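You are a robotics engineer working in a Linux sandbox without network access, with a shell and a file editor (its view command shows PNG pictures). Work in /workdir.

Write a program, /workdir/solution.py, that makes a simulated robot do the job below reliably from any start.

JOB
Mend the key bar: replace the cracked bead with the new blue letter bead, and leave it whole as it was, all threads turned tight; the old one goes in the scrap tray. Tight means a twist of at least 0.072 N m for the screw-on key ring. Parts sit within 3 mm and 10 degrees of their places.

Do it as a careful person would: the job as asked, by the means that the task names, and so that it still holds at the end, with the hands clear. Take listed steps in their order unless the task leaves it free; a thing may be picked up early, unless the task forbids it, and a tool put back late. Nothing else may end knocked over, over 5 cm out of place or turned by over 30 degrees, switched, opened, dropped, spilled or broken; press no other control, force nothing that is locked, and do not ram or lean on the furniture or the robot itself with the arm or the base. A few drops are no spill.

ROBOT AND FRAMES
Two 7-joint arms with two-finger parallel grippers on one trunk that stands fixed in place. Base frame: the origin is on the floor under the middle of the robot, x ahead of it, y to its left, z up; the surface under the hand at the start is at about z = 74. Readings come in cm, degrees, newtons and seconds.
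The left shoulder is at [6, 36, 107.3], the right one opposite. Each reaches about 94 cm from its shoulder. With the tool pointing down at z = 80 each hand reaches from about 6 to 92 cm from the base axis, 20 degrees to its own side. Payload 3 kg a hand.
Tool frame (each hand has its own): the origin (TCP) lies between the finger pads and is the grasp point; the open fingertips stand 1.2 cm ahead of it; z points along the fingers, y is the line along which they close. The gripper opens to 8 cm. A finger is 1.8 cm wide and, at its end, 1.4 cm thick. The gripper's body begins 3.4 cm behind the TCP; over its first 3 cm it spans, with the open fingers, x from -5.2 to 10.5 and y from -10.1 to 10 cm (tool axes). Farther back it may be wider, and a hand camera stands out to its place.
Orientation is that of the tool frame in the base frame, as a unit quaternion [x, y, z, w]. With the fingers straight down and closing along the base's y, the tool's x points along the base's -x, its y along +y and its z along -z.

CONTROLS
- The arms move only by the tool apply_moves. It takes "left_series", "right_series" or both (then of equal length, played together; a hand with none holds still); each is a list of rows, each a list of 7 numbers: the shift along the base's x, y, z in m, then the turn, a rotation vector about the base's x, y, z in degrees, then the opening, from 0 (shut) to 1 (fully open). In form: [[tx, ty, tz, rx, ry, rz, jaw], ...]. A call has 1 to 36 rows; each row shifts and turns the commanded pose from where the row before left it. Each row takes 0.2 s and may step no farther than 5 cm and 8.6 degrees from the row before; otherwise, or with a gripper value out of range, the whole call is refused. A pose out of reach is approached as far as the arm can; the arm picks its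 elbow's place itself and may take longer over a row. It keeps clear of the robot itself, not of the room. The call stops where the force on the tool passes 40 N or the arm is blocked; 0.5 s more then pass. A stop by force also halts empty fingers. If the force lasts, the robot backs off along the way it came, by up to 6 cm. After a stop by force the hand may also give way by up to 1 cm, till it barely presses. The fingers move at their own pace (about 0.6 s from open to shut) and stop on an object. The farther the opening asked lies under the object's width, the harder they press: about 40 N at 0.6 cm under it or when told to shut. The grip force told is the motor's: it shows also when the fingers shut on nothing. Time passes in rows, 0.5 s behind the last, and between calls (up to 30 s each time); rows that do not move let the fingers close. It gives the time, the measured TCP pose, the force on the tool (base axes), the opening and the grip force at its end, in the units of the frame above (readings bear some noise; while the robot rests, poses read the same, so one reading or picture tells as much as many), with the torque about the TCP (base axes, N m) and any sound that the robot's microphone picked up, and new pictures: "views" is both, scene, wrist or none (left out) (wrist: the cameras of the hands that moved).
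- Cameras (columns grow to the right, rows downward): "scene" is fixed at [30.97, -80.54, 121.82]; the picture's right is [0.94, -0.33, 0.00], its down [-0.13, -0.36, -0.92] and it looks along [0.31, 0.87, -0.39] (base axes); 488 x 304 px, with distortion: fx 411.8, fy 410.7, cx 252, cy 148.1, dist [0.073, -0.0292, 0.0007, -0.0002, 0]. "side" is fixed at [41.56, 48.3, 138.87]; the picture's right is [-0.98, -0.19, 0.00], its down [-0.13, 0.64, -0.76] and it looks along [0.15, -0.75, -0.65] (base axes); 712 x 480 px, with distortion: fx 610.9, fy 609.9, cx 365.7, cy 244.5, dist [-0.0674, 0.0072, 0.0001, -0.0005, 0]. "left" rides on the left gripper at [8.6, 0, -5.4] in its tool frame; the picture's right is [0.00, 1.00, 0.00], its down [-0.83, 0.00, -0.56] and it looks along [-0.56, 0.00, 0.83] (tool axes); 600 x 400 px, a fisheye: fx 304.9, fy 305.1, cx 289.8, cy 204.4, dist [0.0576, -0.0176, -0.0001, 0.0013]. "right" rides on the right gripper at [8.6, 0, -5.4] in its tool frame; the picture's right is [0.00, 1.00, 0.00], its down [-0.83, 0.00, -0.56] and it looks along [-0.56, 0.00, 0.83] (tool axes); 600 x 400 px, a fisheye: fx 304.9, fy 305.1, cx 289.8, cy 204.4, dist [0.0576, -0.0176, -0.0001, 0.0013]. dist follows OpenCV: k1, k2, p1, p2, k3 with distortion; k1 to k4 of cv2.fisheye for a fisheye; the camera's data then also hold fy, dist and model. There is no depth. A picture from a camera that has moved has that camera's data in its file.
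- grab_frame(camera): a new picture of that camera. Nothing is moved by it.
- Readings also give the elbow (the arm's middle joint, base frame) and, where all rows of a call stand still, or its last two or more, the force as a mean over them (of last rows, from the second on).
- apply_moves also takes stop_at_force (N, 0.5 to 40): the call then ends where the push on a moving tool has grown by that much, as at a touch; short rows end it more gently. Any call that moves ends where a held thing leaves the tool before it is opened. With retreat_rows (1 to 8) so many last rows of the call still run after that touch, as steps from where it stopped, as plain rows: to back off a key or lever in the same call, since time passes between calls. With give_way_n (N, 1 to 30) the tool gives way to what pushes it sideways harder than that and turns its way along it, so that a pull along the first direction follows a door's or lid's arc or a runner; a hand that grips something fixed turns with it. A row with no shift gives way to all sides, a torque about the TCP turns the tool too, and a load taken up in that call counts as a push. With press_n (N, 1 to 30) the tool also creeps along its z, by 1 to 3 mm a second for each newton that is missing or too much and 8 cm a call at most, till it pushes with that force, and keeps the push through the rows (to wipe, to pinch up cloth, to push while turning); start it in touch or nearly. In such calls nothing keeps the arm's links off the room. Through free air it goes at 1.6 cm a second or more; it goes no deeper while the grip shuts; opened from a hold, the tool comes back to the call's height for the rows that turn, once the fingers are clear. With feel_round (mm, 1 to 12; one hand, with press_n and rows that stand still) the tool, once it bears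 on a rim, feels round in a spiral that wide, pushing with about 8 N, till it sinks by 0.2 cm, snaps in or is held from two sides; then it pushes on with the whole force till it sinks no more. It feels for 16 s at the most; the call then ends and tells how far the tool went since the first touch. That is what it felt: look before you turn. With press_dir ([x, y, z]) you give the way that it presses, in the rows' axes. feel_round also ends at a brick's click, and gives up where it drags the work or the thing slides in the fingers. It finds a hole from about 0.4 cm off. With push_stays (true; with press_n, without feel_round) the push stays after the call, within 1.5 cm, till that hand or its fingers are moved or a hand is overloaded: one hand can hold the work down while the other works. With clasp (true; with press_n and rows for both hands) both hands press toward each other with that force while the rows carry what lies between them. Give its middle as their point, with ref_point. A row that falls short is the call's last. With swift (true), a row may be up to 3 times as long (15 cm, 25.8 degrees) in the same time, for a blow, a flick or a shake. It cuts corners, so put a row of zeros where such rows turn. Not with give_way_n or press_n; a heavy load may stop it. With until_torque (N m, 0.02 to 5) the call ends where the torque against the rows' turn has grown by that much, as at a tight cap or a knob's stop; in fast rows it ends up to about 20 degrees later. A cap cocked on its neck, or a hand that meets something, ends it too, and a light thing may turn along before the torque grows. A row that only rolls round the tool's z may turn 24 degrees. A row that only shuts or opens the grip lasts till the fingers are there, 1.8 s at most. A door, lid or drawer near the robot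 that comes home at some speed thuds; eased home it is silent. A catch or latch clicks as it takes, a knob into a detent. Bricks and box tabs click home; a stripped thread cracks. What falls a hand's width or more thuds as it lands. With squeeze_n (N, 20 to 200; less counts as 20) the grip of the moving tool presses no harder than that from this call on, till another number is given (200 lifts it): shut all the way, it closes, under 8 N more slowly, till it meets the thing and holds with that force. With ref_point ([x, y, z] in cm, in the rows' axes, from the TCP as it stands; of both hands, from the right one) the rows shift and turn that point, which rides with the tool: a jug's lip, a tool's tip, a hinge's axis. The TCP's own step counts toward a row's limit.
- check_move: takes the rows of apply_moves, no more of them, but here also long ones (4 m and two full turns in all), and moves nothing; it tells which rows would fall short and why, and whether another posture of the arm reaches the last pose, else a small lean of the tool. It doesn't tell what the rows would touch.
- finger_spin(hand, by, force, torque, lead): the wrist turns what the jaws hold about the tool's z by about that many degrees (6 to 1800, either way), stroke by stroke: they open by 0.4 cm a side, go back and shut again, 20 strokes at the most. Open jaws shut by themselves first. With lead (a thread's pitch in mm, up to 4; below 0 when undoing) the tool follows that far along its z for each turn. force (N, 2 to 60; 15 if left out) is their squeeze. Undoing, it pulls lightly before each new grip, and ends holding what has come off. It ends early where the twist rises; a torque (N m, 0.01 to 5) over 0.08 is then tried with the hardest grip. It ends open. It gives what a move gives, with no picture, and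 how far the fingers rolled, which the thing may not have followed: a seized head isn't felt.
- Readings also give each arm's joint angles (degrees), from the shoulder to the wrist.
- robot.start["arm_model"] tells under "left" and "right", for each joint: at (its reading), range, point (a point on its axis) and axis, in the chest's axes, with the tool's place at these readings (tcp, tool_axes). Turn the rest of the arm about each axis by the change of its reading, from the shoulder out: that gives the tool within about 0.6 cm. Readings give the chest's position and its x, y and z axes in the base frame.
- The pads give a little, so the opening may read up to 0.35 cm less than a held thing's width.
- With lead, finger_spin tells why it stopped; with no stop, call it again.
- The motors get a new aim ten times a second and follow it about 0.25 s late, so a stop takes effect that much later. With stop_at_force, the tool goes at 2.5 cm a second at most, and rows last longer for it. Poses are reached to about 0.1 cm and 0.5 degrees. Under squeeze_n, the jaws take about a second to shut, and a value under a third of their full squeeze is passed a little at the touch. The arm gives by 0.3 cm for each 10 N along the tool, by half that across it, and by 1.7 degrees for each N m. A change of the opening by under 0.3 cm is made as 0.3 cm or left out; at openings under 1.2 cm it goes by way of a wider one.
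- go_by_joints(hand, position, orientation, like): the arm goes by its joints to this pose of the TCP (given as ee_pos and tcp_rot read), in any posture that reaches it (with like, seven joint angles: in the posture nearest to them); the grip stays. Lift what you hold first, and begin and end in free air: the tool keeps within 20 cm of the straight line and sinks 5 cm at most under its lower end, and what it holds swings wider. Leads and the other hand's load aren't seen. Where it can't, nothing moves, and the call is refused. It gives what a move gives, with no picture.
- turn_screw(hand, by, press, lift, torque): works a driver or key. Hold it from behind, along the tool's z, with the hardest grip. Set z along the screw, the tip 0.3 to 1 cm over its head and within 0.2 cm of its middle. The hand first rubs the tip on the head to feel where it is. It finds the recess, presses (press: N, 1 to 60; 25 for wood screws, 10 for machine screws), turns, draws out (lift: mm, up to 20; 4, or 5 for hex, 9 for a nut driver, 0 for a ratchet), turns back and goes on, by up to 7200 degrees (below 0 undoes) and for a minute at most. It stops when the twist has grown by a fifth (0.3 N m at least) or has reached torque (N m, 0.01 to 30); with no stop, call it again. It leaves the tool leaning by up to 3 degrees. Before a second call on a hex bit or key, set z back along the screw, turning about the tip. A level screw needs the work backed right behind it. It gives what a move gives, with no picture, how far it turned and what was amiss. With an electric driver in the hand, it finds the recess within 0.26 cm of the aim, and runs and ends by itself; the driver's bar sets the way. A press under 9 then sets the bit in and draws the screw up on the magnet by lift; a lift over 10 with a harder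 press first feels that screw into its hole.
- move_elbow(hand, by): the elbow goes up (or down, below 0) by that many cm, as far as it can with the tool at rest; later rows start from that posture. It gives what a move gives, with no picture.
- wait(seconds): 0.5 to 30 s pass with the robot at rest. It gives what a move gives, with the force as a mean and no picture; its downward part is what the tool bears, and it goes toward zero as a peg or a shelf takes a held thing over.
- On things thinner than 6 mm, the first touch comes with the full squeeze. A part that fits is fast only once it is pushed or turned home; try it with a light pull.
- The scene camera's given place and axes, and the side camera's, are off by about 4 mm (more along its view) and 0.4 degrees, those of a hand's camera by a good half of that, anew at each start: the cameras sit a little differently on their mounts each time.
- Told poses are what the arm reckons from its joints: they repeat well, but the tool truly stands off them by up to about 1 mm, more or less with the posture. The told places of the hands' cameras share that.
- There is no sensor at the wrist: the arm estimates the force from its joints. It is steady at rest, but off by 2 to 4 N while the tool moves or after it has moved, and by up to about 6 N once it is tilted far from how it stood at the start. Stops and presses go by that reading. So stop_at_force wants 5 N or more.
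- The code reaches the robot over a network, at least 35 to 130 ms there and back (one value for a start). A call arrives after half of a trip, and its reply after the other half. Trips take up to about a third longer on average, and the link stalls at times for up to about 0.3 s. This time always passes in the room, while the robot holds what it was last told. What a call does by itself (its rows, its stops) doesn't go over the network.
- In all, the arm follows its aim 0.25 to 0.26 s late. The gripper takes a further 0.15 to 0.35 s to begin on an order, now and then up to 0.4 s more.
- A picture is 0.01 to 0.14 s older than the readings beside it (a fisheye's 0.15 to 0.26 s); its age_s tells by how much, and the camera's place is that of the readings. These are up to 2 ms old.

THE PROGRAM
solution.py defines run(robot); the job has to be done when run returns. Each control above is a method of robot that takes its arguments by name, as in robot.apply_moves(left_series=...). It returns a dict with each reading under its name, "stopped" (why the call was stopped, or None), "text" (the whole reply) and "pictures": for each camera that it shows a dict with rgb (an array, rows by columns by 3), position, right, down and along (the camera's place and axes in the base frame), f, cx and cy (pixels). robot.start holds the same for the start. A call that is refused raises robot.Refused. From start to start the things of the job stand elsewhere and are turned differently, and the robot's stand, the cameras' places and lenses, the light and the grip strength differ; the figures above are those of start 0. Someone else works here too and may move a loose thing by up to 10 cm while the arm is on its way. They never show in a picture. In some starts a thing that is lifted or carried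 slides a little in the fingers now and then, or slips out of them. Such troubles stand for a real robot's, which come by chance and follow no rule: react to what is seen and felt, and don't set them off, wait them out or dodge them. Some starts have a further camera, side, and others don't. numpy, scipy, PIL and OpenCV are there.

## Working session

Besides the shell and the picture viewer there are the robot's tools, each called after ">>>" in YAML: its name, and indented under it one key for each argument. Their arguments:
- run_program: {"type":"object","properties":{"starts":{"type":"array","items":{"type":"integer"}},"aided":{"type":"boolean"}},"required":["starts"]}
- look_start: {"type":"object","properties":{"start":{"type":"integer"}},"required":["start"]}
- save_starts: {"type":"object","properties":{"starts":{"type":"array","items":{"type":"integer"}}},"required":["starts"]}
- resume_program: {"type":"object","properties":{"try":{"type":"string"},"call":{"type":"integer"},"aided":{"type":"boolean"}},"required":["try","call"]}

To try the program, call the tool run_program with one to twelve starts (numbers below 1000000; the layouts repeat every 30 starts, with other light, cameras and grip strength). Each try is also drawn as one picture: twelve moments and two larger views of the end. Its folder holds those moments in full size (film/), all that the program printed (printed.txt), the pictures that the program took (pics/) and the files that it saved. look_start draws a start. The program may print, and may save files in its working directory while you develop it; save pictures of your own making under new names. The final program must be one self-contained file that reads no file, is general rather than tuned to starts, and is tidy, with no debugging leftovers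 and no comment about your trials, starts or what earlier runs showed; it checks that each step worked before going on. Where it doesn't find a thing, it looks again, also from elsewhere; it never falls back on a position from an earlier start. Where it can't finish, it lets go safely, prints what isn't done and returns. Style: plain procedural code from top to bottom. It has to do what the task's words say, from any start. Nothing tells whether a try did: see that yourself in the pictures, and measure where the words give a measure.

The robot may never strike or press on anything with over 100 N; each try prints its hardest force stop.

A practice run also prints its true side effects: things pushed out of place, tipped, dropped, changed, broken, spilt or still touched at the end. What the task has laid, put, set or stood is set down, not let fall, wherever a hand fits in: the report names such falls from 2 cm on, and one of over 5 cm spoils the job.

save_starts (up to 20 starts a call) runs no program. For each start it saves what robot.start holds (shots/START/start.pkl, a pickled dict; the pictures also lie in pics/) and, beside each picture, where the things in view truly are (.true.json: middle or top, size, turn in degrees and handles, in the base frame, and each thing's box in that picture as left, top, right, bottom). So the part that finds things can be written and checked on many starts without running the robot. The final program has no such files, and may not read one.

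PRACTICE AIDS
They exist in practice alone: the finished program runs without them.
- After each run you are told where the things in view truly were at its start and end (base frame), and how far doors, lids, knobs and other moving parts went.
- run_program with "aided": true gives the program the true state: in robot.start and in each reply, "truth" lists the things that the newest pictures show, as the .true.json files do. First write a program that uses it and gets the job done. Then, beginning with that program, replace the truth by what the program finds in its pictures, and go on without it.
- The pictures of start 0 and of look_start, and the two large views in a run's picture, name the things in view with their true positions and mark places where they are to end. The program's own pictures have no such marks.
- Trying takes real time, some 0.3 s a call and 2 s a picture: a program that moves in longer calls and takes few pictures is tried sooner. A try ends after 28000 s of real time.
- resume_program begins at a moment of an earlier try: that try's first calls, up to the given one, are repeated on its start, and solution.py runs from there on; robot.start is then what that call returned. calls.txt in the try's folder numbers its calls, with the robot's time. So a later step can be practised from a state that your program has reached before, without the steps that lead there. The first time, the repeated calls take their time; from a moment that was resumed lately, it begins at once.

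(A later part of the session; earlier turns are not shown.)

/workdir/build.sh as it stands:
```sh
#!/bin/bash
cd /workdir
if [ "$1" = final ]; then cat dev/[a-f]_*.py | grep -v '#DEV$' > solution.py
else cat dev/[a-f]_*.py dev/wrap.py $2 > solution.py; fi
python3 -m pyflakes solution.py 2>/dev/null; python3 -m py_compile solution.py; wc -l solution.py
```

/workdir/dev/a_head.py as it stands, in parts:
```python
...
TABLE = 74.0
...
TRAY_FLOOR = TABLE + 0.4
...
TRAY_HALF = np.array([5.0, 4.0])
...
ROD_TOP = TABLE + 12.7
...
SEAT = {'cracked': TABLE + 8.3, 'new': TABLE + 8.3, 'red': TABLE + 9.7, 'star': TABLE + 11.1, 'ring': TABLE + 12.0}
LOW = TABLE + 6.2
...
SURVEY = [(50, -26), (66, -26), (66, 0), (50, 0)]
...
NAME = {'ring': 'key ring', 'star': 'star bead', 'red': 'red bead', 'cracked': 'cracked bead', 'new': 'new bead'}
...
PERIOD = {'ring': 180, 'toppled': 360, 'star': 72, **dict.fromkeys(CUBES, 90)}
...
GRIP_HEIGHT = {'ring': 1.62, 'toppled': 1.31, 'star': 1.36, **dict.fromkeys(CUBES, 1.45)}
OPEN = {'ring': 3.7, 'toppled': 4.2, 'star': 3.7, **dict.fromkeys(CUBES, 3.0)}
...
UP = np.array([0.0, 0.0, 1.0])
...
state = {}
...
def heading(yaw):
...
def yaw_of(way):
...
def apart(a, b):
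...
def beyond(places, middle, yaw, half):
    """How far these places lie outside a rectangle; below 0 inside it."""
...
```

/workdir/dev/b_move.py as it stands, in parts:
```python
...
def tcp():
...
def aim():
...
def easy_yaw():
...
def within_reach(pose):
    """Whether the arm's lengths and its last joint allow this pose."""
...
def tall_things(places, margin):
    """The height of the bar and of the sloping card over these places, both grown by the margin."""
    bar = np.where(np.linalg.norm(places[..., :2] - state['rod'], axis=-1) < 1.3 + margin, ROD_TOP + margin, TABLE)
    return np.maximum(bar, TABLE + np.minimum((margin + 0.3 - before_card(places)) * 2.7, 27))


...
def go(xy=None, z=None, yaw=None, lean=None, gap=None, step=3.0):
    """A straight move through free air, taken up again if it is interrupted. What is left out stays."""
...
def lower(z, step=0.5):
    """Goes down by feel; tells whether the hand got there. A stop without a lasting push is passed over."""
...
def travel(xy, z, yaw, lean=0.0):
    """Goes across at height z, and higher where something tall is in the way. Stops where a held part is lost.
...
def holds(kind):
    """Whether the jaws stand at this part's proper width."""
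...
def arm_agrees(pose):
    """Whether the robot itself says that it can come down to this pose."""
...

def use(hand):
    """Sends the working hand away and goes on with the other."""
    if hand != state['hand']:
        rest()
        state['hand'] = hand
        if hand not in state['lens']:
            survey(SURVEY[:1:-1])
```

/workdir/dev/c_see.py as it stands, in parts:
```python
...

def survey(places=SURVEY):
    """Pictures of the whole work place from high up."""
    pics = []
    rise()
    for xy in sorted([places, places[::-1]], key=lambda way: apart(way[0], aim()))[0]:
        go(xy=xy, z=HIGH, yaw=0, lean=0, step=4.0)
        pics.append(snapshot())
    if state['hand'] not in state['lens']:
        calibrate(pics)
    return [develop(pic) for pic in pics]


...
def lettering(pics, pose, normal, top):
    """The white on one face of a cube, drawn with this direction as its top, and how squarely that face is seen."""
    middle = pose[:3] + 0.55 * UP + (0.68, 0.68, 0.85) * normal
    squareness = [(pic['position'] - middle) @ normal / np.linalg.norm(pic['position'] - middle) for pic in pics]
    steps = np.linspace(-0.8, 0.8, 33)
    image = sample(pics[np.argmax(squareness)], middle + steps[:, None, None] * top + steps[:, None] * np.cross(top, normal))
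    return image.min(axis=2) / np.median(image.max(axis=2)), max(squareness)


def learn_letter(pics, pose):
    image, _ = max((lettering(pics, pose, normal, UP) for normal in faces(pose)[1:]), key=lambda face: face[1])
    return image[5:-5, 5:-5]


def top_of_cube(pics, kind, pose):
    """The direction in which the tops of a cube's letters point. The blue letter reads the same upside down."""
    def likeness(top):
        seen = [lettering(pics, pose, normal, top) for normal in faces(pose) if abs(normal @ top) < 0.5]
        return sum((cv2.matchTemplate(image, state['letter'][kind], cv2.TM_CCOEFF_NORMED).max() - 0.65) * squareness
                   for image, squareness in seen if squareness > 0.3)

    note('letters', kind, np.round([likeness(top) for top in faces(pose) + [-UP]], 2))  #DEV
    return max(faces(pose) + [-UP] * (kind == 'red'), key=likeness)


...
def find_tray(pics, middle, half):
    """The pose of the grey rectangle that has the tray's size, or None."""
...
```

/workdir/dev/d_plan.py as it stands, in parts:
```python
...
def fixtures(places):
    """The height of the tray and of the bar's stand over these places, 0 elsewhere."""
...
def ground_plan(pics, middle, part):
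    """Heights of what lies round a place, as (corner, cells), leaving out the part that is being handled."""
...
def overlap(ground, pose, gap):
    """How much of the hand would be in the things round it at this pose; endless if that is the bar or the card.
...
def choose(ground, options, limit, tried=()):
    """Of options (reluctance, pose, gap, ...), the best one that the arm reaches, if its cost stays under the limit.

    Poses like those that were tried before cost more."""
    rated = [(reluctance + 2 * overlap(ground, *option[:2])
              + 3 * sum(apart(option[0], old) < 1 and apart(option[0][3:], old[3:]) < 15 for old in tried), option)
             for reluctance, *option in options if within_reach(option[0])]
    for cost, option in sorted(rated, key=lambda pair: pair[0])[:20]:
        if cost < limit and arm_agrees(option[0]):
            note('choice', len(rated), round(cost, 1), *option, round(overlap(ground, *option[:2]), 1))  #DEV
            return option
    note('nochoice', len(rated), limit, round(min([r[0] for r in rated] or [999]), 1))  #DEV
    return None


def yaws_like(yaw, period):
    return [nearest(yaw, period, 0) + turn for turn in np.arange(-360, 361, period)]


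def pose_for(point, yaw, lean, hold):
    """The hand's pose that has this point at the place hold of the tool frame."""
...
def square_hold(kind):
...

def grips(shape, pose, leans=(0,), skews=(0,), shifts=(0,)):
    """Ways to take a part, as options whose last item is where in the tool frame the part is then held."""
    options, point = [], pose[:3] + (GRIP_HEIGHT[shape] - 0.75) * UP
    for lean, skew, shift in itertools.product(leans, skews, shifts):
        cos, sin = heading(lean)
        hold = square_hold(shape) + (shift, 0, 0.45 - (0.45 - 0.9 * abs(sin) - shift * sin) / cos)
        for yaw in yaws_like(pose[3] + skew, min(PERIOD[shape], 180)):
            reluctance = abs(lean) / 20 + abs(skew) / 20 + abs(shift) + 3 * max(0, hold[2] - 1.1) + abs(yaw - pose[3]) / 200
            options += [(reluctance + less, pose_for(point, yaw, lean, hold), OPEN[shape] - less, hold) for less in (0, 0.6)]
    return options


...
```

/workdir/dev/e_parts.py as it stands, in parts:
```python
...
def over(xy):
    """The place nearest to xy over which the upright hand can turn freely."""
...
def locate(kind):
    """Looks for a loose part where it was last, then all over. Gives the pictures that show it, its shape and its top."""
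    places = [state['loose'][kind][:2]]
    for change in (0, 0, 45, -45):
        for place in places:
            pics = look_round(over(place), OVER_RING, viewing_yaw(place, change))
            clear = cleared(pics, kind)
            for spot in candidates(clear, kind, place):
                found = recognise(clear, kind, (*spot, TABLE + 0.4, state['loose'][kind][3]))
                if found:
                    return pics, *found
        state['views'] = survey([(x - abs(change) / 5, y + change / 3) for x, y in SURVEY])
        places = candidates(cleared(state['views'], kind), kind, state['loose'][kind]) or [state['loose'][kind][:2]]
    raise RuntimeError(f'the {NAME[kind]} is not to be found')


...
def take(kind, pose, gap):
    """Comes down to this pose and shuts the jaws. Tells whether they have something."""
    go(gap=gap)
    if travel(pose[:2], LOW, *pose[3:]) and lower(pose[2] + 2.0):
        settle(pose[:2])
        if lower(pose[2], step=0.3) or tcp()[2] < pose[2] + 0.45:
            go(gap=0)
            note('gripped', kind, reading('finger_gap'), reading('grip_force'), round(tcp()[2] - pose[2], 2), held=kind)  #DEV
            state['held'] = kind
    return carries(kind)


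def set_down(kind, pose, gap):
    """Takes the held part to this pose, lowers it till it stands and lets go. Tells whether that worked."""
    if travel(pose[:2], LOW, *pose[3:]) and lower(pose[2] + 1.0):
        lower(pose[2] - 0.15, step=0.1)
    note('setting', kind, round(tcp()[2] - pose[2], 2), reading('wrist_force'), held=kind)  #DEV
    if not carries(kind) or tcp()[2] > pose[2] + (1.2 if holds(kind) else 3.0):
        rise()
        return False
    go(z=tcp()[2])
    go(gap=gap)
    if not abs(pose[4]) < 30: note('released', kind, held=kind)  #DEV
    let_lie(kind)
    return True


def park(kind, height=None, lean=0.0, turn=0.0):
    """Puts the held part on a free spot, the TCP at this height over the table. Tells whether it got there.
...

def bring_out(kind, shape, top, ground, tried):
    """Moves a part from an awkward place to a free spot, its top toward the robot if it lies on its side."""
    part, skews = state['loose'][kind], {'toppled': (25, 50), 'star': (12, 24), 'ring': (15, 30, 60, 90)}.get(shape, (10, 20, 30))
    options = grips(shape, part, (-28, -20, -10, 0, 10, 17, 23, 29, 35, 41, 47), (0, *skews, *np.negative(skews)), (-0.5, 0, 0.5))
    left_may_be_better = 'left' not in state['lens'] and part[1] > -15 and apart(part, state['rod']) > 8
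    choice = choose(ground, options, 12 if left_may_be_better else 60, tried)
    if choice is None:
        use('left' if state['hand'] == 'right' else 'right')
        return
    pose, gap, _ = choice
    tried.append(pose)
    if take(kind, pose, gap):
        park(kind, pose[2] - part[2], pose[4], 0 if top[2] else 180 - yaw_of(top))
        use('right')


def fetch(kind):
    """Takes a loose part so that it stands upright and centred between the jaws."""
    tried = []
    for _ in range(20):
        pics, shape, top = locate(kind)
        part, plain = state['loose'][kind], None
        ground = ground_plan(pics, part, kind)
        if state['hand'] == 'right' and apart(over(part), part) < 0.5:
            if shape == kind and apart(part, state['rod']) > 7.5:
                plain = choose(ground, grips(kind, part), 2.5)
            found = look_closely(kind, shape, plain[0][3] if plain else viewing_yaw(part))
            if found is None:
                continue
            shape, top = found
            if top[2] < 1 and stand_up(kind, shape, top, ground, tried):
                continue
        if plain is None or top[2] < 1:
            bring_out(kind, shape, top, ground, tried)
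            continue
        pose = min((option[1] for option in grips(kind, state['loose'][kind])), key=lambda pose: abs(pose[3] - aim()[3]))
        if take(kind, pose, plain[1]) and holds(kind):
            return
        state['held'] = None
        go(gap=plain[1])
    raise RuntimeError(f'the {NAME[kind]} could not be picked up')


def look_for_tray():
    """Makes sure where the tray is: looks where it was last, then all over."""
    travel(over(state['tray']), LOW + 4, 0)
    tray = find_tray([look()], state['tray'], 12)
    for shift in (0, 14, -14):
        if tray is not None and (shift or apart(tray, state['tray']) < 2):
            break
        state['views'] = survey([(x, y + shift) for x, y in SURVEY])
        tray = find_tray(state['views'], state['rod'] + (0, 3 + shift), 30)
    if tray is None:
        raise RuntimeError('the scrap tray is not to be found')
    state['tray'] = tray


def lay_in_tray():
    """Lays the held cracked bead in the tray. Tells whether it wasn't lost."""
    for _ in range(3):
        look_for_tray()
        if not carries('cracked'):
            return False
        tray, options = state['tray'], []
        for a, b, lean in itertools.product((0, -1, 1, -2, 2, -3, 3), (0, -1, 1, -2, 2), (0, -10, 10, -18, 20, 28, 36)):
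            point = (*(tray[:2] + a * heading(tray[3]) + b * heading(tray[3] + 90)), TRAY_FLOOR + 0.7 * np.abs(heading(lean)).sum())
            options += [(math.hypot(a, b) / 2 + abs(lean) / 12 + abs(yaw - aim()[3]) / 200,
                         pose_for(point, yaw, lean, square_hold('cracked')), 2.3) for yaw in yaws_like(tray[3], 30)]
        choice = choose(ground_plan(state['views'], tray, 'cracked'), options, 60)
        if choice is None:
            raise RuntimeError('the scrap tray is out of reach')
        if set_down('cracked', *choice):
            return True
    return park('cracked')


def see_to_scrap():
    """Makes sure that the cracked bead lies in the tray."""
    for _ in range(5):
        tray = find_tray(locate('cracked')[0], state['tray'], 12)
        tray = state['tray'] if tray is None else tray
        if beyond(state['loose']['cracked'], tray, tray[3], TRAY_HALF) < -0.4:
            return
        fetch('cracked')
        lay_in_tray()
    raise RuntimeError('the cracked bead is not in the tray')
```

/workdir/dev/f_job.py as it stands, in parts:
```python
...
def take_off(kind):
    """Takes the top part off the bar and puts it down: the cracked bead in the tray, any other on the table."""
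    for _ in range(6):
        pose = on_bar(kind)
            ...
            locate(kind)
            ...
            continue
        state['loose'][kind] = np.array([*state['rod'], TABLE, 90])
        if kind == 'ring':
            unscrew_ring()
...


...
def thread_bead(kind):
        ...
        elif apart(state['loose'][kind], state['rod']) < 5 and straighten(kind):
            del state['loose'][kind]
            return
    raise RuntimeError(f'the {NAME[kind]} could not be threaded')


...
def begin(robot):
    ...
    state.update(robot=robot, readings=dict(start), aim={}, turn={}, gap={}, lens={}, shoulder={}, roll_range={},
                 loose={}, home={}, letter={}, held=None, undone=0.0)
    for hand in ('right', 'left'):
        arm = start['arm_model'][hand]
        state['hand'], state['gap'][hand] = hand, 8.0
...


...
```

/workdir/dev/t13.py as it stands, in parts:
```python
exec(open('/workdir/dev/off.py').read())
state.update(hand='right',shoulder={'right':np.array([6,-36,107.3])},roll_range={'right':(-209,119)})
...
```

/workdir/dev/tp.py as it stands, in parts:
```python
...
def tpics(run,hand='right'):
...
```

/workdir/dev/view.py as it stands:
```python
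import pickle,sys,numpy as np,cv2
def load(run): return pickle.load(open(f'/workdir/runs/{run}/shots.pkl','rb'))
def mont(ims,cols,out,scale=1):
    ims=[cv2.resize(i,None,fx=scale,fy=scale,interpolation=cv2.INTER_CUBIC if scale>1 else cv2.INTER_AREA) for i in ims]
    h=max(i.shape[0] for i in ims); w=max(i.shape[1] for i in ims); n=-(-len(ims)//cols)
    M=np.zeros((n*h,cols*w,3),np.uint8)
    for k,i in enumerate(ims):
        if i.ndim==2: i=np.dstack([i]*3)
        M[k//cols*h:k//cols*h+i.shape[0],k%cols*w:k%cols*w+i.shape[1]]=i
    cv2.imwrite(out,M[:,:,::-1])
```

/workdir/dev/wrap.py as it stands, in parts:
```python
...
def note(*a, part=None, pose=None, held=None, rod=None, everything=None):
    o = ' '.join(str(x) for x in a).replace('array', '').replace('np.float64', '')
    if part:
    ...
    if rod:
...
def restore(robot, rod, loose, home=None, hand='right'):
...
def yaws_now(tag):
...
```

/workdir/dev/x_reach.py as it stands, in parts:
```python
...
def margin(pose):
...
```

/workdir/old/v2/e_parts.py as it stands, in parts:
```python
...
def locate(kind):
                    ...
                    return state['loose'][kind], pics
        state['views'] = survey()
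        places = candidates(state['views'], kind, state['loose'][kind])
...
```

```bash
cd /workdir; python3 - <<'E'
def sub(p,a,b):
    s=open(p).read(); assert s.count(a)==1,(p,a,s.count(a)); open(p,'w').write(s.replace(a,b))
sub('dev/b_move.py','''    """The height of the bar and of the sloping card over these places, both grown by the margin."""
    bar = np.where(np.linalg.norm(places[..., :2] - state['rod'], axis=-1) < 1.3 + margin, ROD_TOP + margin, TABLE)
''','''    """The height of the rod, its beads and the sloping card over these places, all grown by the margin."""
    off = np.linalg.norm(places[..., :2] - state['rod'], axis=-1) - margin
    bar = np.where(off < 0.5, ROD_TOP + margin, np.where(off < 1.2, state['stack top'] + margin, TABLE))
''')
sub('dev/d_plan.py','''def grips(shape, pose, leans=(0,), skews=(0,), shifts=(0,)):
    """Ways to take a part, as options whose last item is where in the tool frame the part is then held."""
    options, point = [], pose[:3] + (GRIP_HEIGHT[shape] - 0.75) * UP
    for lean, skew, shift in itertools.product(leans, skews, shifts):
        cos, sin = heading(lean)
        hold = square_hold(shape) + (shift, 0, 0.45 - (0.45 - 0.9 * abs(sin) - shift * sin) / cos)
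        for yaw in yaws_like(pose[3] + skew, min(PERIOD[shape], 180)):
            reluctance = abs(lean) / 20 + abs(skew) / 20 + abs(shift) + 3 * max(0, hold[2] - 1.1) + abs(yaw - pose[3]) / 200
            options += [(reluctance + less, pose_for(point, yaw, lean, hold), OPEN[shape] - less, hold) for less in (0, 0.6)]
    return options
''','''def grips(shape, pose, leans=(0,), skews=(0,), shifts=(0,), rake=0):
    """Ways to take a part, as options whose last item is where in the tool frame the part is then held.

    With a rake the jaws come down wide open and to one side, and one finger slides the part to their middle."""
    options, point = [], pose[:3] + (GRIP_HEIGHT[shape] - 0.75) * UP
    for lean, skew, shift in itertools.product(leans, skews, shifts):
        cos, sin = heading(lean)
        hold = square_hold(shape) + (shift, rake * (4 - OPEN[shape] / 2), 0.45 - (0.45 - 0.9 * abs(sin) - shift * sin) / cos)
        for yaw in yaws_like(pose[3] + skew, min(PERIOD[shape], 180)):
            reluctance = abs(lean) / 20 + abs(skew) / 20 + abs(shift) + 3 * max(0, hold[2] - 1.1) + abs(yaw - pose[3]) / 200
            options += [(reluctance + OPEN[shape] - min(gap, OPEN[shape]), pose_for(point, yaw, lean, hold), gap, hold)
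                        for gap in ([8.0] if rake else [OPEN[shape], OPEN[shape] - 0.6])]
    return options
''')
sub('dev/e_parts.py','''    options = grips(shape, part, (-28, -20, -10, 0, 10, 17, 23, 29, 35, 41, 47), (0, *skews, *np.negative(skews)), (-0.5, 0, 0.5))
    left_may_be_better = 'left' not in state['lens'] and part[1] > -15 and apart(part, state['rod']) > 8
    choice = choose(ground, options, 12 if left_may_be_better else 60, tried)
    if choice is None:
''','''    leans, shifts = (-28, -20, -10, 0, 10, 17, 23, 29, 35, 41, 47), (-0.5, 0, 0.5)
    left_may_be_better = 'left' not in state['lens'] and part[1] > -15 and apart(part, state['rod']) > 8
    choice = choose(ground, grips(shape, part, leans, (0, *skews, *np.negative(skews)), shifts), 12 if left_may_be_better else 30, tried)
    if choice is None and not left_may_be_better:
        options = [option for rake in (-1, 1) for option in grips(shape, part, range(-27, 34, 3), range(-40, 45, 5), shifts, rake)]
        choice = choose(ground, options, 60, tried)
    if choice is None:
''')
sub('dev/e_parts.py','''def bring_out(kind, shape, top, ground, tried):
    """Moves a part from an awkward place to a free spot, its top toward the robot if it lies on its side."""''','''def bring_out(kind, shape, top, ground, tried):
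    """Moves a part from an awkward place to a free spot, its top toward the robot if it lies on its side.

    Tells whether it did; a hand that finds no way to it makes room for the other."""''')
sub('dev/e_parts.py','''        use('left' if state['hand'] == 'right' else 'right')
        return
    pose, gap, _ = choice
    tried.append(pose)
    if take(kind, pose, gap):
        park(kind, pose[2] - part[2], pose[4], 0 if top[2] else 180 - yaw_of(top))
        use('right')


def fetch(kind):
    """Takes a loose part so that it stands upright and centred between the jaws."""
    tried = []
''','''        use(other_hand())
        return False
    pose, gap, _ = choice
    tried.append(pose)
    return take(kind, pose, gap) and park(kind, pose[2] - part[2], pose[4], 0 if top[2] else 180 - yaw_of(top))


def fetch(kind, hand='right'):
    """Takes a loose part with this hand so that it stands upright and centred between the jaws."""
    tried = []
    use(hand)
''')
sub('dev/e_parts.py',"        if state['hand'] == 'right' and apart(over(part), part) < 0.5:","        if state['hand'] == hand and apart(over(part), part) < 0.5:")
sub('dev/e_parts.py','''            bring_out(kind, shape, top, ground, tried)
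            continue''','''            if bring_out(kind, shape, top, ground, tried):
                use(hand)
            continue''')
sub('dev/b_move.py','''def use(hand):''','''def other_hand():
    return 'left' if state['hand'] == 'right' else 'right'


def use(hand):''')
sub('dev/e_parts.py','''    """Lays the held cracked bead in the tray. Tells whether it wasn't lost."""''','''    """Lays the held cracked bead in the tray, or else on the table for the other hand. Tells whether it wasn't lost."""''')
sub('dev/e_parts.py','''        choice = choose(ground_plan(state['views'], tray, 'cracked'), options, 60)
        if choice is None:
            raise RuntimeError('the scrap tray is out of reach')
        if set_down('cracked', *choice):
            return True
    return park('cracked')
''','''        choice = choose(ground_plan(state['views'], tray, 'cracked'), options, 30)
        if choice is None:
            break
        if set_down('cracked', *choice):
            return True
    if not park('cracked'):
        return False
    use(other_hand())
    return True
''')
sub('dev/e_parts.py','''            return
        fetch('cracked')
''','''            use('right')
            return
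        fetch('cracked', state['hand'])
''')
sub('dev/f_job.py','''        state['loose'][kind] = np.array([*state['rod'], TABLE, 90])
''','''        state['loose'][kind], state['stack top'] = np.array([*state['rod'], TABLE, 90]), SEAT[kind]
''')
sub('dev/f_job.py','''            del state['loose'][kind]
            return
    raise RuntimeError(f'the {NAME[kind]} could not be threaded')''','''            del state['loose'][kind]
            state['stack top'] = SEAT[kind] + 1.4
            return
    raise RuntimeError(f'the {NAME[kind]} could not be threaded')''')
sub('dev/f_job.py',"loose={}, home={}, letter={}, held=None, undone=0.0)","loose={}, home={}, letter={}, stood=set(), held=None, undone=0.0)\n    state['stack top'] = ROD_TOP")
# letters
sub('dev/c_see.py',"steps = np.linspace(-0.8, 0.8, 33)","steps = np.linspace(-0.8, 0.8, 97)")
sub('dev/c_see.py',"    return image[5:-5, 5:-5]","    return (image + image[::-1])[15:-15, 15:-15]")
sub('dev/c_see.py','''    """The direction in which the tops of a cube's letters point. The blue letter reads the same upside down."""''','''    """The direction in which the tops of a cube's letters point.

    The blue letter reads the same upside down, and a bead that was stood up by the hand has not turned right over."""''')
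sub('dev/c_see.py',"[-UP] * (kind == 'red'), key","[-UP] * (kind == 'red' and kind not in state['stood']), key")
sub('dev/e_parts.py','''    go(z=tcp()[2])
    go(gap=gap)
''','''    if holds(kind) and pose[4] == 0:
        state['stood'].add(kind)
    go(z=tcp()[2])
    go(gap=gap)
''')
sub('dev/e_parts.py','''    go(gap=gap)
    if travel(pose[:2], LOW, *pose[3:]) and lower(pose[2] + 2.0):''','''    state['stood'].discard(kind)
    go(gap=gap)
    if travel(pose[:2], LOW, *pose[3:]) and lower(pose[2] + 2.0):''')
E
cat > dev/t14.py <<'E'
exec(open('/workdir/dev/tp.py').read())
D=pickle.load(open('/workdir/dev/reds.pkl','rb')); state.update(letter={},stood=set()); last=None
for d in D:
    if d['run']!=last: last=d['run']; state['letter']['red']=learn_letter(d['pics'],d['pose']); print('\n',last,end=' '); 
    if d['pose'][2]>80: continue
    note=lambda *a: globals().update(LL=a[2])
    top=top_of_cube(d['pics'],'red',d['pose']); o=np.sort(LL)[::-1]
    print(f"{d['tilt']}:{np.argmax(LL)}({o[0]-o[1]:.2f})",end=' ')
P=tpics('037_start44'); 
pickle.dump({'red':state['letter']['red'],'new':cv2.resize(pickle.load(open('/workdir/dev/letters.pkl','rb'))['new'],(67,67))},open('/workdir/dev/letters.pkl','wb'))
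E
python3 dev/t14.py; grep -n "" runs/037_start33/log.txt | sed -n '38,50p' | cut -c1-120
```

```text
 023_start1 0:0(0.02) 0:0(0.03) 
 023_start10 0:0(0.01) 0:0(0.03) 
 023_start2 0:0(0.01) 0:0(0.03) 
 023_start8 0:0(0.02) 0:0(0.04) 
 037_start33 
 037_start34 0:0(0.02) 0:0(0.04) 
 037_start36 
 037_start41 0:0(0.00) 0:0(0.01) 90:1(0.00) 90:3(0.06) 0:0(0.00) 0:0(0.00) 
 037_start42 0:0(0.03) 0:0(0.04) 
 037_start44 0:0(0.01) 0:0(0.01) 90:1(0.02) 90:3(0.14) 90:3(0.01) 90:3(0.17) 0:0(0.00) 0:0(0.03) 90:1(0.01) 90:3(0.12) 90:3(0.01) 90:3(0.10) 90:3(0.02) 90:1(0.11) 0:5(0.04) 0:0(0.01) 90:3(0.13) 90:3(0.14) 180:5(0.03) 180:5(0.02) 90:1(0.02) 90:3(0.13) 180:5(0.07) 180:5(0.03) 90:1(0.03) 90:3(0.21) 90:3(0.17) 90:1(0.15) 90:3(0.10) 90:3(0.16) 0:0(0.00) 0:0(0.01) 90:1(0.02) 90:3(0.09) 90:3(0.16) 90:1(0.16) 
 037_start46 0:0(0.02) 0:0(0.03) 
 037_start47 0:0(0.01) 0:0(0.03) 
 037_start51 0:5(0.01) 0:0(0.05) 
 037_start57 0:0(0.02) 0:0(0.03) 38:235 #180 choice 1234 0.1 [ 74.97   2.63  75.85 -20.     0.  ] 2.3 0.0
39:244 #184 setting cracked -0.03 [-1.5, -0.9, 0.7]  HELD [ 0.01  0.05 -1.42] yaw161.0 tilt0
40:252 #192 fit cracked [ 74.89   2.66  74.28 -18.81] 1.1  ERR [-0.11 -0.04 -0.12  0.19] tilt0
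41:252 #192 tray [74.97  2.63 74.4  40.  ] 0.83
42:260 #198 side 24 [0.01 0.02 0.03] 0.24
43:260 #198 side 23 [0.02 0.03 0.04] 0.26
44:260 #198 rod [78.39 -6.48]  ERR [-0.11  0.02] yaw-87.0 tilt0
45:266 #204 fit new [87.84 -7.5  73.81 73.5 ] 1.1  ERR [-0.06 -0.   -0.19  3.5 ] tilt0
46:266 #204 letters new [ 0.25 -0.87 -0.82 -0.73 -0.94  0.18]
47:266 #204 nochoice 128 12 inf
48:276 #210 lens [214.72 205.   239.68] [ 0.06 -0.09  0.15]
49:283 #216 fit new [87.94 -7.61 73.87 74.07] 1.4  ERR [ 0.04 -0.11 -0.13  4.07] tilt0
50:283 #216 letters new [ 0.13 -0.9  -0.62 -0.94 -0.8   0.03]
```

```bash
cd /workdir; cat > dev/x_far.py <<'E'
def DEVRUN(robot):
    T = [t for t in robot.start.get('truth', [])]
    if robot.start['clock'] > 257.5:
        restore(robot, (78.4,-6.5), dict(new=(87.9,-7.5), ring=(66.5,-12), star=(66,-2), red=(67.5,8), cracked=(75,2.7)))
        state['stack top'] = SEAT['new']
    else:
        restore(robot, (78.4,-6.5), dict(new=(90.8,-15.8), ring=(70.9,3.2), star=(66.7,-12.1), red=(66.6,-1), cracked=(65.1,-6.7)))
        state['stack top'] = SEAT['new']
        see_to_scrap()
    fetch('new'); yaws_now('bar')
E
./build.sh dev dev/x_far.py; sed -n '194,200p' runs/037_start36/calls.txt;  sed -n '198p' runs/037_start33/calls.txt
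```

```text
1427 solution.py
194 250.7 s apply_moves
195 251.7 s apply_moves
196 253.5 s apply_moves
197 254.9 s apply_moves
198 257.3 s apply_moves
199 257.5 s grab_frame
200 257.6 s grab_frame
198 260.6 s grab_frame
```

>>> resume_program:
  try: "037_start33"
  call: 198
  aided: true

```text
start 33: the program ran to its end; ended at 370 s after 79 calls; force stops 0; side effects: kb i is still touched; picture: runs/038_start33/film.png
truly, at the start (base frame, cm): bead bar middle [78.5, -6.5, 81.0], turned -90.0 degrees; flower bead middle [78.5, -6.5, 77.6], turned -90.0 degrees; letter bead middle [78.5, -6.5, 78.8], turned -90.0 degrees; letter bead middle [78.5, -6.5, 80.2], turned -90.0 degrees; letter bead middle [78.5, -6.5, 81.6], turned -90.0 degrees; letter bead middle [87.9, -7.5, 74.7], turned -20.0 degrees; letter bead middle [78.5, -6.5, 84.4], turned -90.0 degrees; star bead middle [78.6, -6.5, 85.5], turned -90.0 degrees; screw-on key ring middle [78.5, -6.6, 88.0], turned -90.0 degrees; cracked bead middle [78.5, -6.5, 83.0], turned -90.0 degrees; scrap tray top [75.2, 2.6, 74.4], turned 38.0 degrees; capsule cup middle [65.5, -44.0, 75.3], turned -90.0 degrees; capsule cup middle [64.5, -52.5, 75.3], turned -90.0 degrees; spare bead middle [75.5, -28.8, 75.6], turned -86.0 degrees; capsule cup middle [75.0, -44.0, 75.3], turned -90.0 degrees; scrap tray middle [75.2, 2.6, 75.1], turned 38.0 degrees
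truly, at the end (base frame, cm): bead bar middle [78.5, -6.5, 81.0], turned -88.0 degrees; flower bead middle [78.5, -6.5, 77.6], turned -88.0 degrees; letter bead middle [78.5, -6.5, 78.8], turned -88.0 degrees; letter bead middle [78.5, -6.5, 80.2], turned -88.0 degrees; letter bead middle [78.5, -6.5, 81.6], turned -88.0 degrees; letter bead middle [63.8, -7.0, 74.7], turned 7.0 degrees; letter bead middle [67.5, 8.0, 74.7], turned -86.0 degrees; star bead middle [66.0, -2.0, 74.4], turned -87.0 degrees; screw-on key ring middle [66.5, -12.0, 76.0], turned -8.0 degrees; cracked bead middle [75.0, 2.7, 75.1], turned 161.0 degrees; scrap tray top [75.2, 2.6, 74.4], turned 38.0 degrees; scrap tray middle [75.2, 2.6, 75.1], turned 38.0 degrees; spare bead middle [75.5, -19.6, 75.6], turned -89.0 degrees; felt bead board middle [75.5, -26.5, 74.5], turned -90.0 degrees; spare bead middle [75.5, -28.8, 75.6], turned -86.0 degrees; capsule cup middle [65.5, -44.0, 75.3], turned -90.0 degrees
```

>>> resume_program:
  try: "037_start36"
  call: 196
  aided: true

```text
start 36: the program ran to its end; ended at 536 s after 223 calls; force stops 0; side effects: none; picture: runs/039_start36/film.png
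truly, at the start (base frame, cm): flower bead middle [78.5, -6.5, 77.6], turned -90.0 degrees; letter bead middle [78.5, -6.5, 78.8], turned -90.0 degrees; letter bead middle [78.5, -6.5, 80.2], turned -90.0 degrees; letter bead middle [78.5, -6.5, 81.6], turned -90.0 degrees; letter bead middle [90.8, -15.8, 74.7], turned -104.0 degrees; letter bead middle [78.5, -6.5, 84.4], turned -90.0 degrees; star bead middle [78.6, -6.5, 85.5], turned -90.0 degrees; screw-on key ring middle [78.5, -6.6, 88.0], turned -90.0 degrees; cracked bead middle [78.5, -6.5, 83.0], turned -90.0 degrees; scrap tray top [85.3, -1.1, 74.4], turned 98.0 degrees; capsule cup middle [65.5, -44.0, 75.3], turned -90.0 degrees; spare bead middle [75.5, -28.8, 75.6], turned -86.0 degrees; felt bead board middle [75.5, -26.5, 74.5], turned -90.0 degrees; spare bead middle [75.5, -19.6, 75.6], turned -89.0 degrees; capsule cup middle [75.0, -44.0, 75.3], turned -90.0 degrees; capsule cup middle [64.5, -52.5, 75.3], turned -90.0 degrees
truly, at the end (base frame, cm): bead bar middle [78.5, -6.5, 81.0], turned -87.0 degrees; flower bead middle [78.5, -6.5, 77.6], turned -87.0 degrees; letter bead middle [78.5, -6.5, 78.8], turned -87.0 degrees; letter bead middle [78.5, -6.5, 80.2], turned -87.0 degrees; letter bead middle [78.5, -6.5, 81.6], turned -87.0 degrees; letter bead middle [90.8, -15.8, 74.7], turned -104.0 degrees; letter bead middle [66.6, -1.0, 74.7], turned -87.0 degrees; star bead middle [66.7, -12.1, 74.4], turned -87.0 degrees; screw-on key ring middle [70.9, 3.2, 76.0], turned -15.0 degrees; cracked bead middle [67.3, 8.0, 74.7], turned 180.0 degrees; scrap tray top [85.3, -1.1, 74.4], turned 98.0 degrees; capsule cup middle [65.5, -44.0, 75.3], turned -90.0 degrees; capsule cup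 middle [64.5, -52.5, 75.3], turned -90.0 degrees
Traceback (most recent call last):
  File "solution.py", line 1410, in run
    try: (DEVRUN if 'DEVRUN' in globals() else _run)(Wrap(robot))
         ~~~~~~~~~~~~~~~~~~~~~~~~~~~~~~~~~~~~~~~~~~~^^^^^^^^^^^^^
  File "solution.py", line 1426, in DEVRUN
    see_to_scrap()
    ~~~~~~~~~~~~^^
  File "solution.py", line 1014, in see_to_scrap
    raise RuntimeError('the cracked bead is not in the tray')
RuntimeError: the cracked bead is not in the tray
```

```bash
cd /workdir; grep -v "letters\|fit\|side" runs/038_start33/log.txt | cut -c1-150; echo; grep -v "letters\|fit\|side" runs/039_start36/log.txt | cut -c1-130 | head -24
```

```text
274 #11 lens [172.22 176.   212.  ] [ 0.27 -0.07  0.09]
274 #11 tray [74.9   2.75 74.4  40.  ] 0.7
285 #17 nochoice 126 12 inf
295 #23 lens [219.91 210.   245.35] [ 0.05 -0.09  0.19]
302 #29 nochoice 0 30 999
302 #29 nochoice 0 60 999
319 #37 nochoice 128 30 inf
319 #38 choice 344 2.8 [ 87.77 -10.04  75.71   8.25 -24.  ] 8.0 [0.   2.5  1.11] 0.0
332 #44 gripped new 1.32 31.4 -0.05  HELD [ 0.85  0.06 -1.66] yaw7.0 tilt0
332 #45 choice 101 0.0 [ 62.9   -7.    75.71   8.25 -24.  ] 2.8200000000000003 0.0
342 #49 setting new -0.03 [-0.2, -1.9, 2.8]  HELD [ 0.87  0.14 -1.68] yaw7.0 tilt0
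351 #58 choice 6 0.0 [63.65 -6.9  75.45  9.72  0.  ] 3.0 [0.   0.   0.75] 0.0
369 #76 gripped new 1.35 30.8 -0.06  HELD [ 0.12 -0.03 -1.39] yaw7.0 tilt0
369 #77 bar [('be', -88), ('fl', -88), ('le', -88), ('le', -88), ('le', -88)] barz 75.2 1.35 [0.1, -0.7, 1.1]
369 #77 right [('bead b', -88.0, 0, 75.2), ('flower', -88.0, 0, 77.2), ('letter', -88.0, 0, 78.1), ('letter', -88.0, 0, 79.5), ('letter', -88.0, 0, 80
369 #77 scene [('bead b', -88.0, 0, 75.2), ('flower', -88.0, 0, 77.2), ('letter', -88.0, 0, 78.1), ('letter', -88.0, 0, 79.5), ('letter', -88.0, 0, 80
369 #77 END

265 #10 lens [171.02 173.   211.12] [-0.15 -0.04  0.2 ]
265 #10 tray [ 84.65  -1.    74.4  100.  ] 0.68
274 #16 tray None 0.55
278 #22 choice 6 0.0 [65.26 -6.68 75.45 90.28  0.  ] 3.0 [0.   0.   0.75] 0.0
294 #36 gripped cracked 1.36 22.0 0.2  HELD [-0.03  0.01 -1.65] yaw-178.0 tilt0
299 #38 tray [ 84.9   -1.25  74.4  100.  ] 0.69
299 #38 nochoice 172 30 inf
299 #39 choice 100 0.0 [67.4   8.   75.45  0.    0.  ] 2.8600000000000003 0.0
308 #43 setting cracked 0.19 [0.1, 1.1, 2.5]  HELD [-0.06 -0.02 -1.64] yaw91.0 tilt0
323 #52 lens [179.07 180.   214.08] [ 0.12  0.02 -0.21]
329 #58 tray [ 85.15  -1.    74.4  100.  ] 0.6
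334 #64 choice 6 0.0 [67.42  7.83 75.45  0.34  0.  ] 3.0 [0.   0.   0.75] 0.0
348 #76 gripped cracked 1.36 22.4 -0.02  HELD [ 0.03  0.02 -1.43] yaw91.0 tilt0
351 #78 tray None 0.55
360 #84 SHORT rm can: row 4 (row 4: the arm is stretched; short by 2.7 cm and 0.0 degrees) [65.89, -12.15, 109.95] [ 66.   0. 110.
362 #86 SHORT rm can: row 6 (row 6: the arm would meet the other arm; short by 3.2 cm and 0.0 degrees) [52.42, -23.9, 110.02] [ 65
362 #87 tray [ 85.15  -1.25  74.4  100.  ] 0.76
362 #87 nochoice 85 30 62.7
362 #88 choice 100 0.0 [67.4   8.   75.45 -0.11  0.  ] 2.88 0.0
375 #92 setting cracked 0.18 [-1.0, 0.8, 5.8]  HELD [ 0.03  0.06 -1.63] yaw90.0 tilt0
393 #103 tray [ 85.15  -1.    74.4  100.  ] 0.76
397 #109 choice 6 0.0 [67.46  8.05 75.45  0.23  0.  ] 3.0 [0.   0.   0.75] 0.0
417 #127 gripped cracked 1.36 21.9 0.13  HELD [-0.09 -0.02 -1.58] yaw91.0 tilt0
420 #129 tray [ 84.9  -1.   74.4 100. ] 0.69
```

```bash
cd /workdir; cat > dev/t15.py <<'E'
exec(open('/workdir/dev/off.py').read())
state.update(shoulder={'right':np.array([6,-36,107.3]),'left':np.array([6,36,107.3])},roll_range={'right':(-209,119),'left':(-209,119)},aim={'left':np.zeros(5),'right':np.zeros(5)})
import pickle; print(pickle.load(open('/workdir/shots/6/start.pkl','rb'))['arm_model']['left']['range'][6])
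state.update(rod=np.array([78.5,-6.5]),card=(np.array([93.15,6.5]),np.array([1,.07])),tray=np.array([85.15,-1.25,74.4,100]),home={'ring':90},loose={}); state['stack top']=SEAT['new']
tray=state['tray']; steps=np.arange(-24,24.1,.25); cells=np.dstack(np.meshgrid(tray[0]+steps,tray[1]+steps,indexing='ij'))
h=np.where(fixtures(cells)>0,fixtures(cells),TABLE).astype(np.float32); ground=cells[0,0],np.maximum(cv2.dilate(h,np.ones((3,3),np.uint8)),tall_things(cells,0))
for hand in ('right','left'):
    state['hand']=hand; R=[]
    for a, b, lean in itertools.product((0, -1, 1, -2, 2, -3, 3), (0, -1, 1, -2, 2), (0, -10, 10, -18, -24,-30,20, 28, 36)):
        point = (*(tray[:2] + a * heading(tray[3]) + b * heading(tray[3] + 90)), TRAY_FLOOR + 0.7 * np.abs(heading(lean)).sum())
        for yaw in yaws_like(tray[3], 15):
            p=pose_for(point, yaw, lean, square_hold('cracked'))
            if within_reach(p): R.append((round(overlap(ground,p,2.3),1),a,b,lean,yaw))
    print(hand,str(sorted(R)[:10]).replace('np.float64',''))
E
python3 dev/t15.py
```

```text
[-209.0, 119.0]
right [(inf, -3, -2, -30, (10.0)), (inf, -3, -2, -30, (25.0)), (inf, -3, -2, 36, (175.0)), (inf, -3, -2, 36, (190.0)), (inf, -3, -2, 36, (205.0)), (inf, -3, -1, -30, (-5.0)), (inf, -3, -1, -30, (10.0)), (inf, -3, -1, -30, (25.0)), (inf, -3, -1, -30, (40.0)), (inf, -3, -1, 28, (175.0))]
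left [((3.8), 3, 0, -30, (-65.0)), ((4.3), 2, 1, -30, (-50.0)), ((6.3), 1, 1, -30, (-65.0)), ((6.9), 2, 1, -30, (-65.0)), ((8.7), 3, 0, -24, (-50.0)), ((9.6), 3, 0, -30, (-50.0)), ((11.9), 3, 1, -30, (-65.0)), ((12.0), 3, 1, -24, (-65.0)), ((13.0), 3, 1, -24, (-50.0)), ((13.2), 3, 1, -30, (-50.0))]
```

```bash
cd /workdir; cat > dev/sub.py <<'E'
def sub(p,a,b):
    p='/workdir/dev/'+p; s=open(p).read(); assert s.count(a)==1,(p,a,s.count(a)); open(p,'w').write(s.replace(a,b))
E
python3 - <<'E'
exec(open('/workdir/dev/sub.py').read())
s=open('/workdir/dev/d_plan.py').read()
a=s[s.index("    rated = [(reluctance + 2"):s.index("def yaws_like")]
sub('d_plan.py',a,'''    best, refusals = None, 0
    for reluctance, pose, gap, *rest in sorted(options, key=lambda option: option[0]):
        if reluctance >= limit or refusals > 30:
            break
        if within_reach(pose):
            cost = (reluctance + 2 * overlap(ground, pose, gap)
                    + 3 * sum(apart(pose, old) < 1 and apart(pose[3:], old[3:]) < 15 for old in tried))
            if cost < limit and arm_agrees(pose):
                best, limit = (pose, gap, *rest), cost - 0.2
            refusals += cost < limit
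    note('choice', refusals, round(limit + .2, 1), *best, round(overlap(ground, *best[:2]), 1)) if best else note('nochoice', refusals, limit, len(options))  #DEV
    return best


'''.replace('*rest','*more'))
sub('e_parts.py',"(0, -10, 10, -18, 20, 28, 36)):","(0, -10, 10, -18, 20, -24, 28, -30, 36)):")
sub('e_parts.py',"2.3) for yaw in yaws_like(tray[3], 30)]","2.1) for yaw in yaws_like(tray[3], 15)]")
sub('b_move.py',"            survey(SURVEY[:1:-1])","            survey()")
sub('c_see.py','''def survey(places=SURVEY):
    """Pictures of the whole work place from high up."""
    pics = []
''','''def survey(back=0, aside=0):
    """Pictures of the work place from high up, taken from the hand's own side."""
    pics, places = [], [(x - back, (y + aside) * np.sign(easy_yaw())) for x, y in SURVEY]
''')
sub('e_parts.py',"survey([(x - abs(change) / 5, y + change / 3) for x, y in SURVEY])","survey(abs(change) / 5, change / 3)")
sub('e_parts.py',"survey([(x, y + shift) for x, y in SURVEY])","survey(0, shift)")
sub('f_job.py',"survey([(x, y + shift) for x, y in SURVEY])","survey(0, shift)")
sub('e_parts.py',"        state['views'] = survey(abs(change) / 5, change / 3)","        state['views'] = survey(abs(change) / 5, change / 3)")
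E
grep -n "state\['views'\]" dev/[a-f]_*.py | cut -c1-150; grep -n "tray None" runs/037*/log.txt | cut -c1-60
```

```text
dev/d_plan.py:88:    share, cells = plan_view(state['views'], state['rod'], 22, 0.5, TABLE, is_table)
dev/e_parts.py:61:        state['views'] = survey(abs(change) / 5, change / 3)
dev/e_parts.py:62:        places = candidates(cleared(state['views'], kind), kind, state['loose'][kind]) or [state['loose'][kind][:2]]
dev/e_parts.py:115:        choice = choose(ground_plan(state['views'], state['rod'], kind), options, 40) if options else None
dev/e_parts.py:196:        state['views'] = survey(0, shift)
dev/e_parts.py:197:        tray = find_tray(state['views'], state['rod'] + (0, 3 + shift), 30)
dev/e_parts.py:214:        choice = choose(ground_plan(state['views'], tray, 'cracked'), options, 30)
runs/037_start34/log.txt:37:231 #181 tray None 0.55
runs/037_start44/log.txt:37:231 #173 tray None 0.55
```

```bash
cd /workdir; ./build.sh dev dev/x_far.py
```

```text
1430 solution.py
```

>>> resume_program:
  try: "037_start36"
  call: 196
  aided: true

```text
start 36: the program ran to its end; ended at 454 s after 153 calls; force stops 0; side effects: kb i is still touched; picture: runs/040_start36/film.png
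truly, at the start (base frame, cm): flower bead middle [78.5, -6.5, 77.6], turned -90.0 degrees; letter bead middle [78.5, -6.5, 78.8], turned -90.0 degrees; letter bead middle [78.5, -6.5, 80.2], turned -90.0 degrees; letter bead middle [78.5, -6.5, 81.6], turned -90.0 degrees; letter bead middle [90.8, -15.8, 74.7], turned -104.0 degrees; letter bead middle [78.5, -6.5, 84.4], turned -90.0 degrees; star bead middle [78.6, -6.5, 85.5], turned -90.0 degrees; screw-on key ring middle [78.5, -6.6, 88.0], turned -90.0 degrees; cracked bead middle [78.5, -6.5, 83.0], turned -90.0 degrees; scrap tray top [85.3, -1.1, 74.4], turned 98.0 degrees; capsule cup middle [65.5, -44.0, 75.3], turned -90.0 degrees; spare bead middle [75.5, -28.8, 75.6], turned -86.0 degrees; felt bead board middle [75.5, -26.5, 74.5], turned -90.0 degrees; spare bead middle [75.5, -19.6, 75.6], turned -89.0 degrees; capsule cup middle [75.0, -44.0, 75.3], turned -90.0 degrees; capsule cup middle [64.5, -52.5, 75.3], turned -90.0 degrees
truly, at the end (base frame, cm): bead bar middle [78.5, -6.5, 81.0], turned -87.0 degrees; flower bead middle [78.5, -6.5, 77.6], turned -87.0 degrees; letter bead middle [78.5, -6.5, 78.8], turned -87.0 degrees; letter bead middle [78.5, -6.5, 80.2], turned -87.0 degrees; letter bead middle [78.5, -6.5, 81.6], turned -87.0 degrees; letter bead middle [67.9, 8.2, 74.7], turned -89.0 degrees; letter bead middle [66.6, -1.0, 74.7], turned -87.0 degrees; star bead middle [66.7, -12.1, 74.4], turned -87.0 degrees; screw-on key ring middle [70.9, 3.2, 76.0], turned -15.0 degrees; cracked bead middle [84.8, 0.4, 75.1], turned 26.0 degrees; scrap tray top [85.4, -1.1, 74.4], turned 98.0 degrees; scrap tray middle [85.4, -1.1, 75.1], turned 98.0 degrees; spare bead middle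 [75.5, -19.6, 75.6], turned -89.0 degrees; felt bead board middle [75.5, -26.5, 74.5], turned -90.0 degrees; spare bead middle [75.5, -28.8, 75.6], turned -86.0 degrees; leaflet middle [104.1, -15.7, 87.3], turned -87.0 degrees
```

```bash
cd /workdir; grep -v "letters\|fit\|side" runs/040_start36/log.txt | cut -c1-130 | head -34
```

```text
264 #10 lens [172.07 174.   212.45] [-0.13 -0.02  0.16]
264 #10 tray [ 84.65  -1.25  74.4  100.  ] 0.69
274 #16 tray None 0.55
278 #22 choice 0 0.0 [65.23 -6.66 75.45 90.28  0.  ] 3.0 [0.   0.   0.75] 0.0
291 #34 gripped cracked 1.36 21.8 0.14  HELD [-0.01 -0.1  -1.59] yaw-180.0 tilt0
295 #36 tray [ 85.15  -1.25  74.4  100.  ] 0.69
295 #36 nochoice 0 30 15435
295 #37 choice 0 0.0 [67.4   8.   75.45  0.    0.  ] 2.8600000000000003 0.0
306 #41 setting cracked 0.28 [0.8, 2.5, 5.3]  HELD [-0.07 -0.05 -1.73] yaw90.0 tilt0
324 #54 lens [189. 189. 225.] [ 0.16  0.01 -0.27]
332 #60 tray [85.65  0.   74.4  10.  ] 0.57
336 #66 choice 0 0.0 [67.3   7.97 75.45  0.05  0.  ] 3.0 [0.   0.   0.75] 0.0
350 #78 gripped cracked 1.36 21.9 0.06  HELD [-0.02  0.07 -1.51] yaw90.0 tilt0
353 #80 tray None 0.55
364 #89 tray [ 84.9  -1.   74.4 100. ] 0.68
364 #93 choice 0 3.8 [ 84.39   1.31  76.01 -65.   -30.  ] 2.1 0.0
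378 #96 STOP stopped in row 12 (left hand): the force on the tool changed by as muc  [84.41, 1.26, 76.19] [1.4, -1.2, 0.6]
380 #97 STOP stopped in row 5 (left hand): the force on the tool changed by as much  [84.43, 1.31, 76.19] [0.5, 0.2, 1.8]
380 #98 setting cracked 0.18 [0.5, 0.2, 1.8]  HELD [ 0.17 -0.41 -1.79] yaw25.0 tilt30
382 #101 released cracked  HELD [ 0.44 -0.84 -1.79] yaw26.0 tilt0
389 #107 tray [ 85.4  -1.   74.4 100. ] 0.68
405 #116 choice 0 2.7 [ 90.45 -15.74  75.73  -1.35 -28.  ] 3.0 [0.   0.   1.17] 0.1
420 #122 gripped new 1.36 22.5 0.08  HELD [ 0.48  0.   -1.81] yaw-89.0 tilt0
420 #123 choice 0 0.0 [ 67.4    8.    75.73  -1.35 -28.  ] 2.8600000000000003 0.0
431 #127 setting new 0.06 [0.6, 1.6, 2.3]  HELD [ 0.53 -0.03 -1.79] yaw-90.0 tilt0
439 #136 choice 0 0.0 [67.95  8.16 75.45  0.5   0.  ] 3.0 [0.   0.   0.75] 0.0
454 #150 gripped new 1.36 21.9 0.08  HELD [-0.01  0.03 -1.53] yaw-89.0 tilt0
454 #151 bar [('be', -87), ('fl', -87), ('le', -87), ('le', -87), ('le', -87)] barz 75.2 1.36 [0.9, 2.3, 0.6]
454 #151 right [('bead b', -87.0, 0, 75.2), ('flower', -87.0, 0, 77.2), ('letter', -87.0, 0, 78.1), ('letter', -87.0, 0, 79.5), ('
454 #151 scene [('bead b', -87.0, 0, 75.2), ('flower', -87.0, 0, 77.2), ('letter', -87.0, 0, 78.1), ('letter', -87.0, 0, 79.5), ('
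454 #151 END
```

```bash
cd /workdir; python3 - <<'E'
exec(open('/workdir/dev/sub.py').read())
sub('e_parts.py',"        if tray is not None and (shift or apart(tray, state['tray']) < 2):","        if tray is not None and (shift or apart(tray, state['tray']) < 2 and abs(heading(tray[3]) @ heading(state['tray'][3])) > 0.95):")
sub('e_parts.py','''        tray = find_tray(locate('cracked')[0], state['tray'], 12)
        tray = state['tray'] if tray is None else tray
        if beyond(state['loose']['cracked'], tray, tray[3], TRAY_HALF) < -0.4:''','''        locate('cracked')
        look_for_tray()
        if beyond(state['loose']['cracked'], state['tray'], state['tray'][3], TRAY_HALF) < -0.4:''')
sub('e_parts.py',"    travel(over(state['tray']), LOW + 4, 0)\n","    travel(over(state['tray']), max(aim()[2], LOW + 4), 0)\n")
E
./build.sh dev
```

```text
1420 solution.py
```

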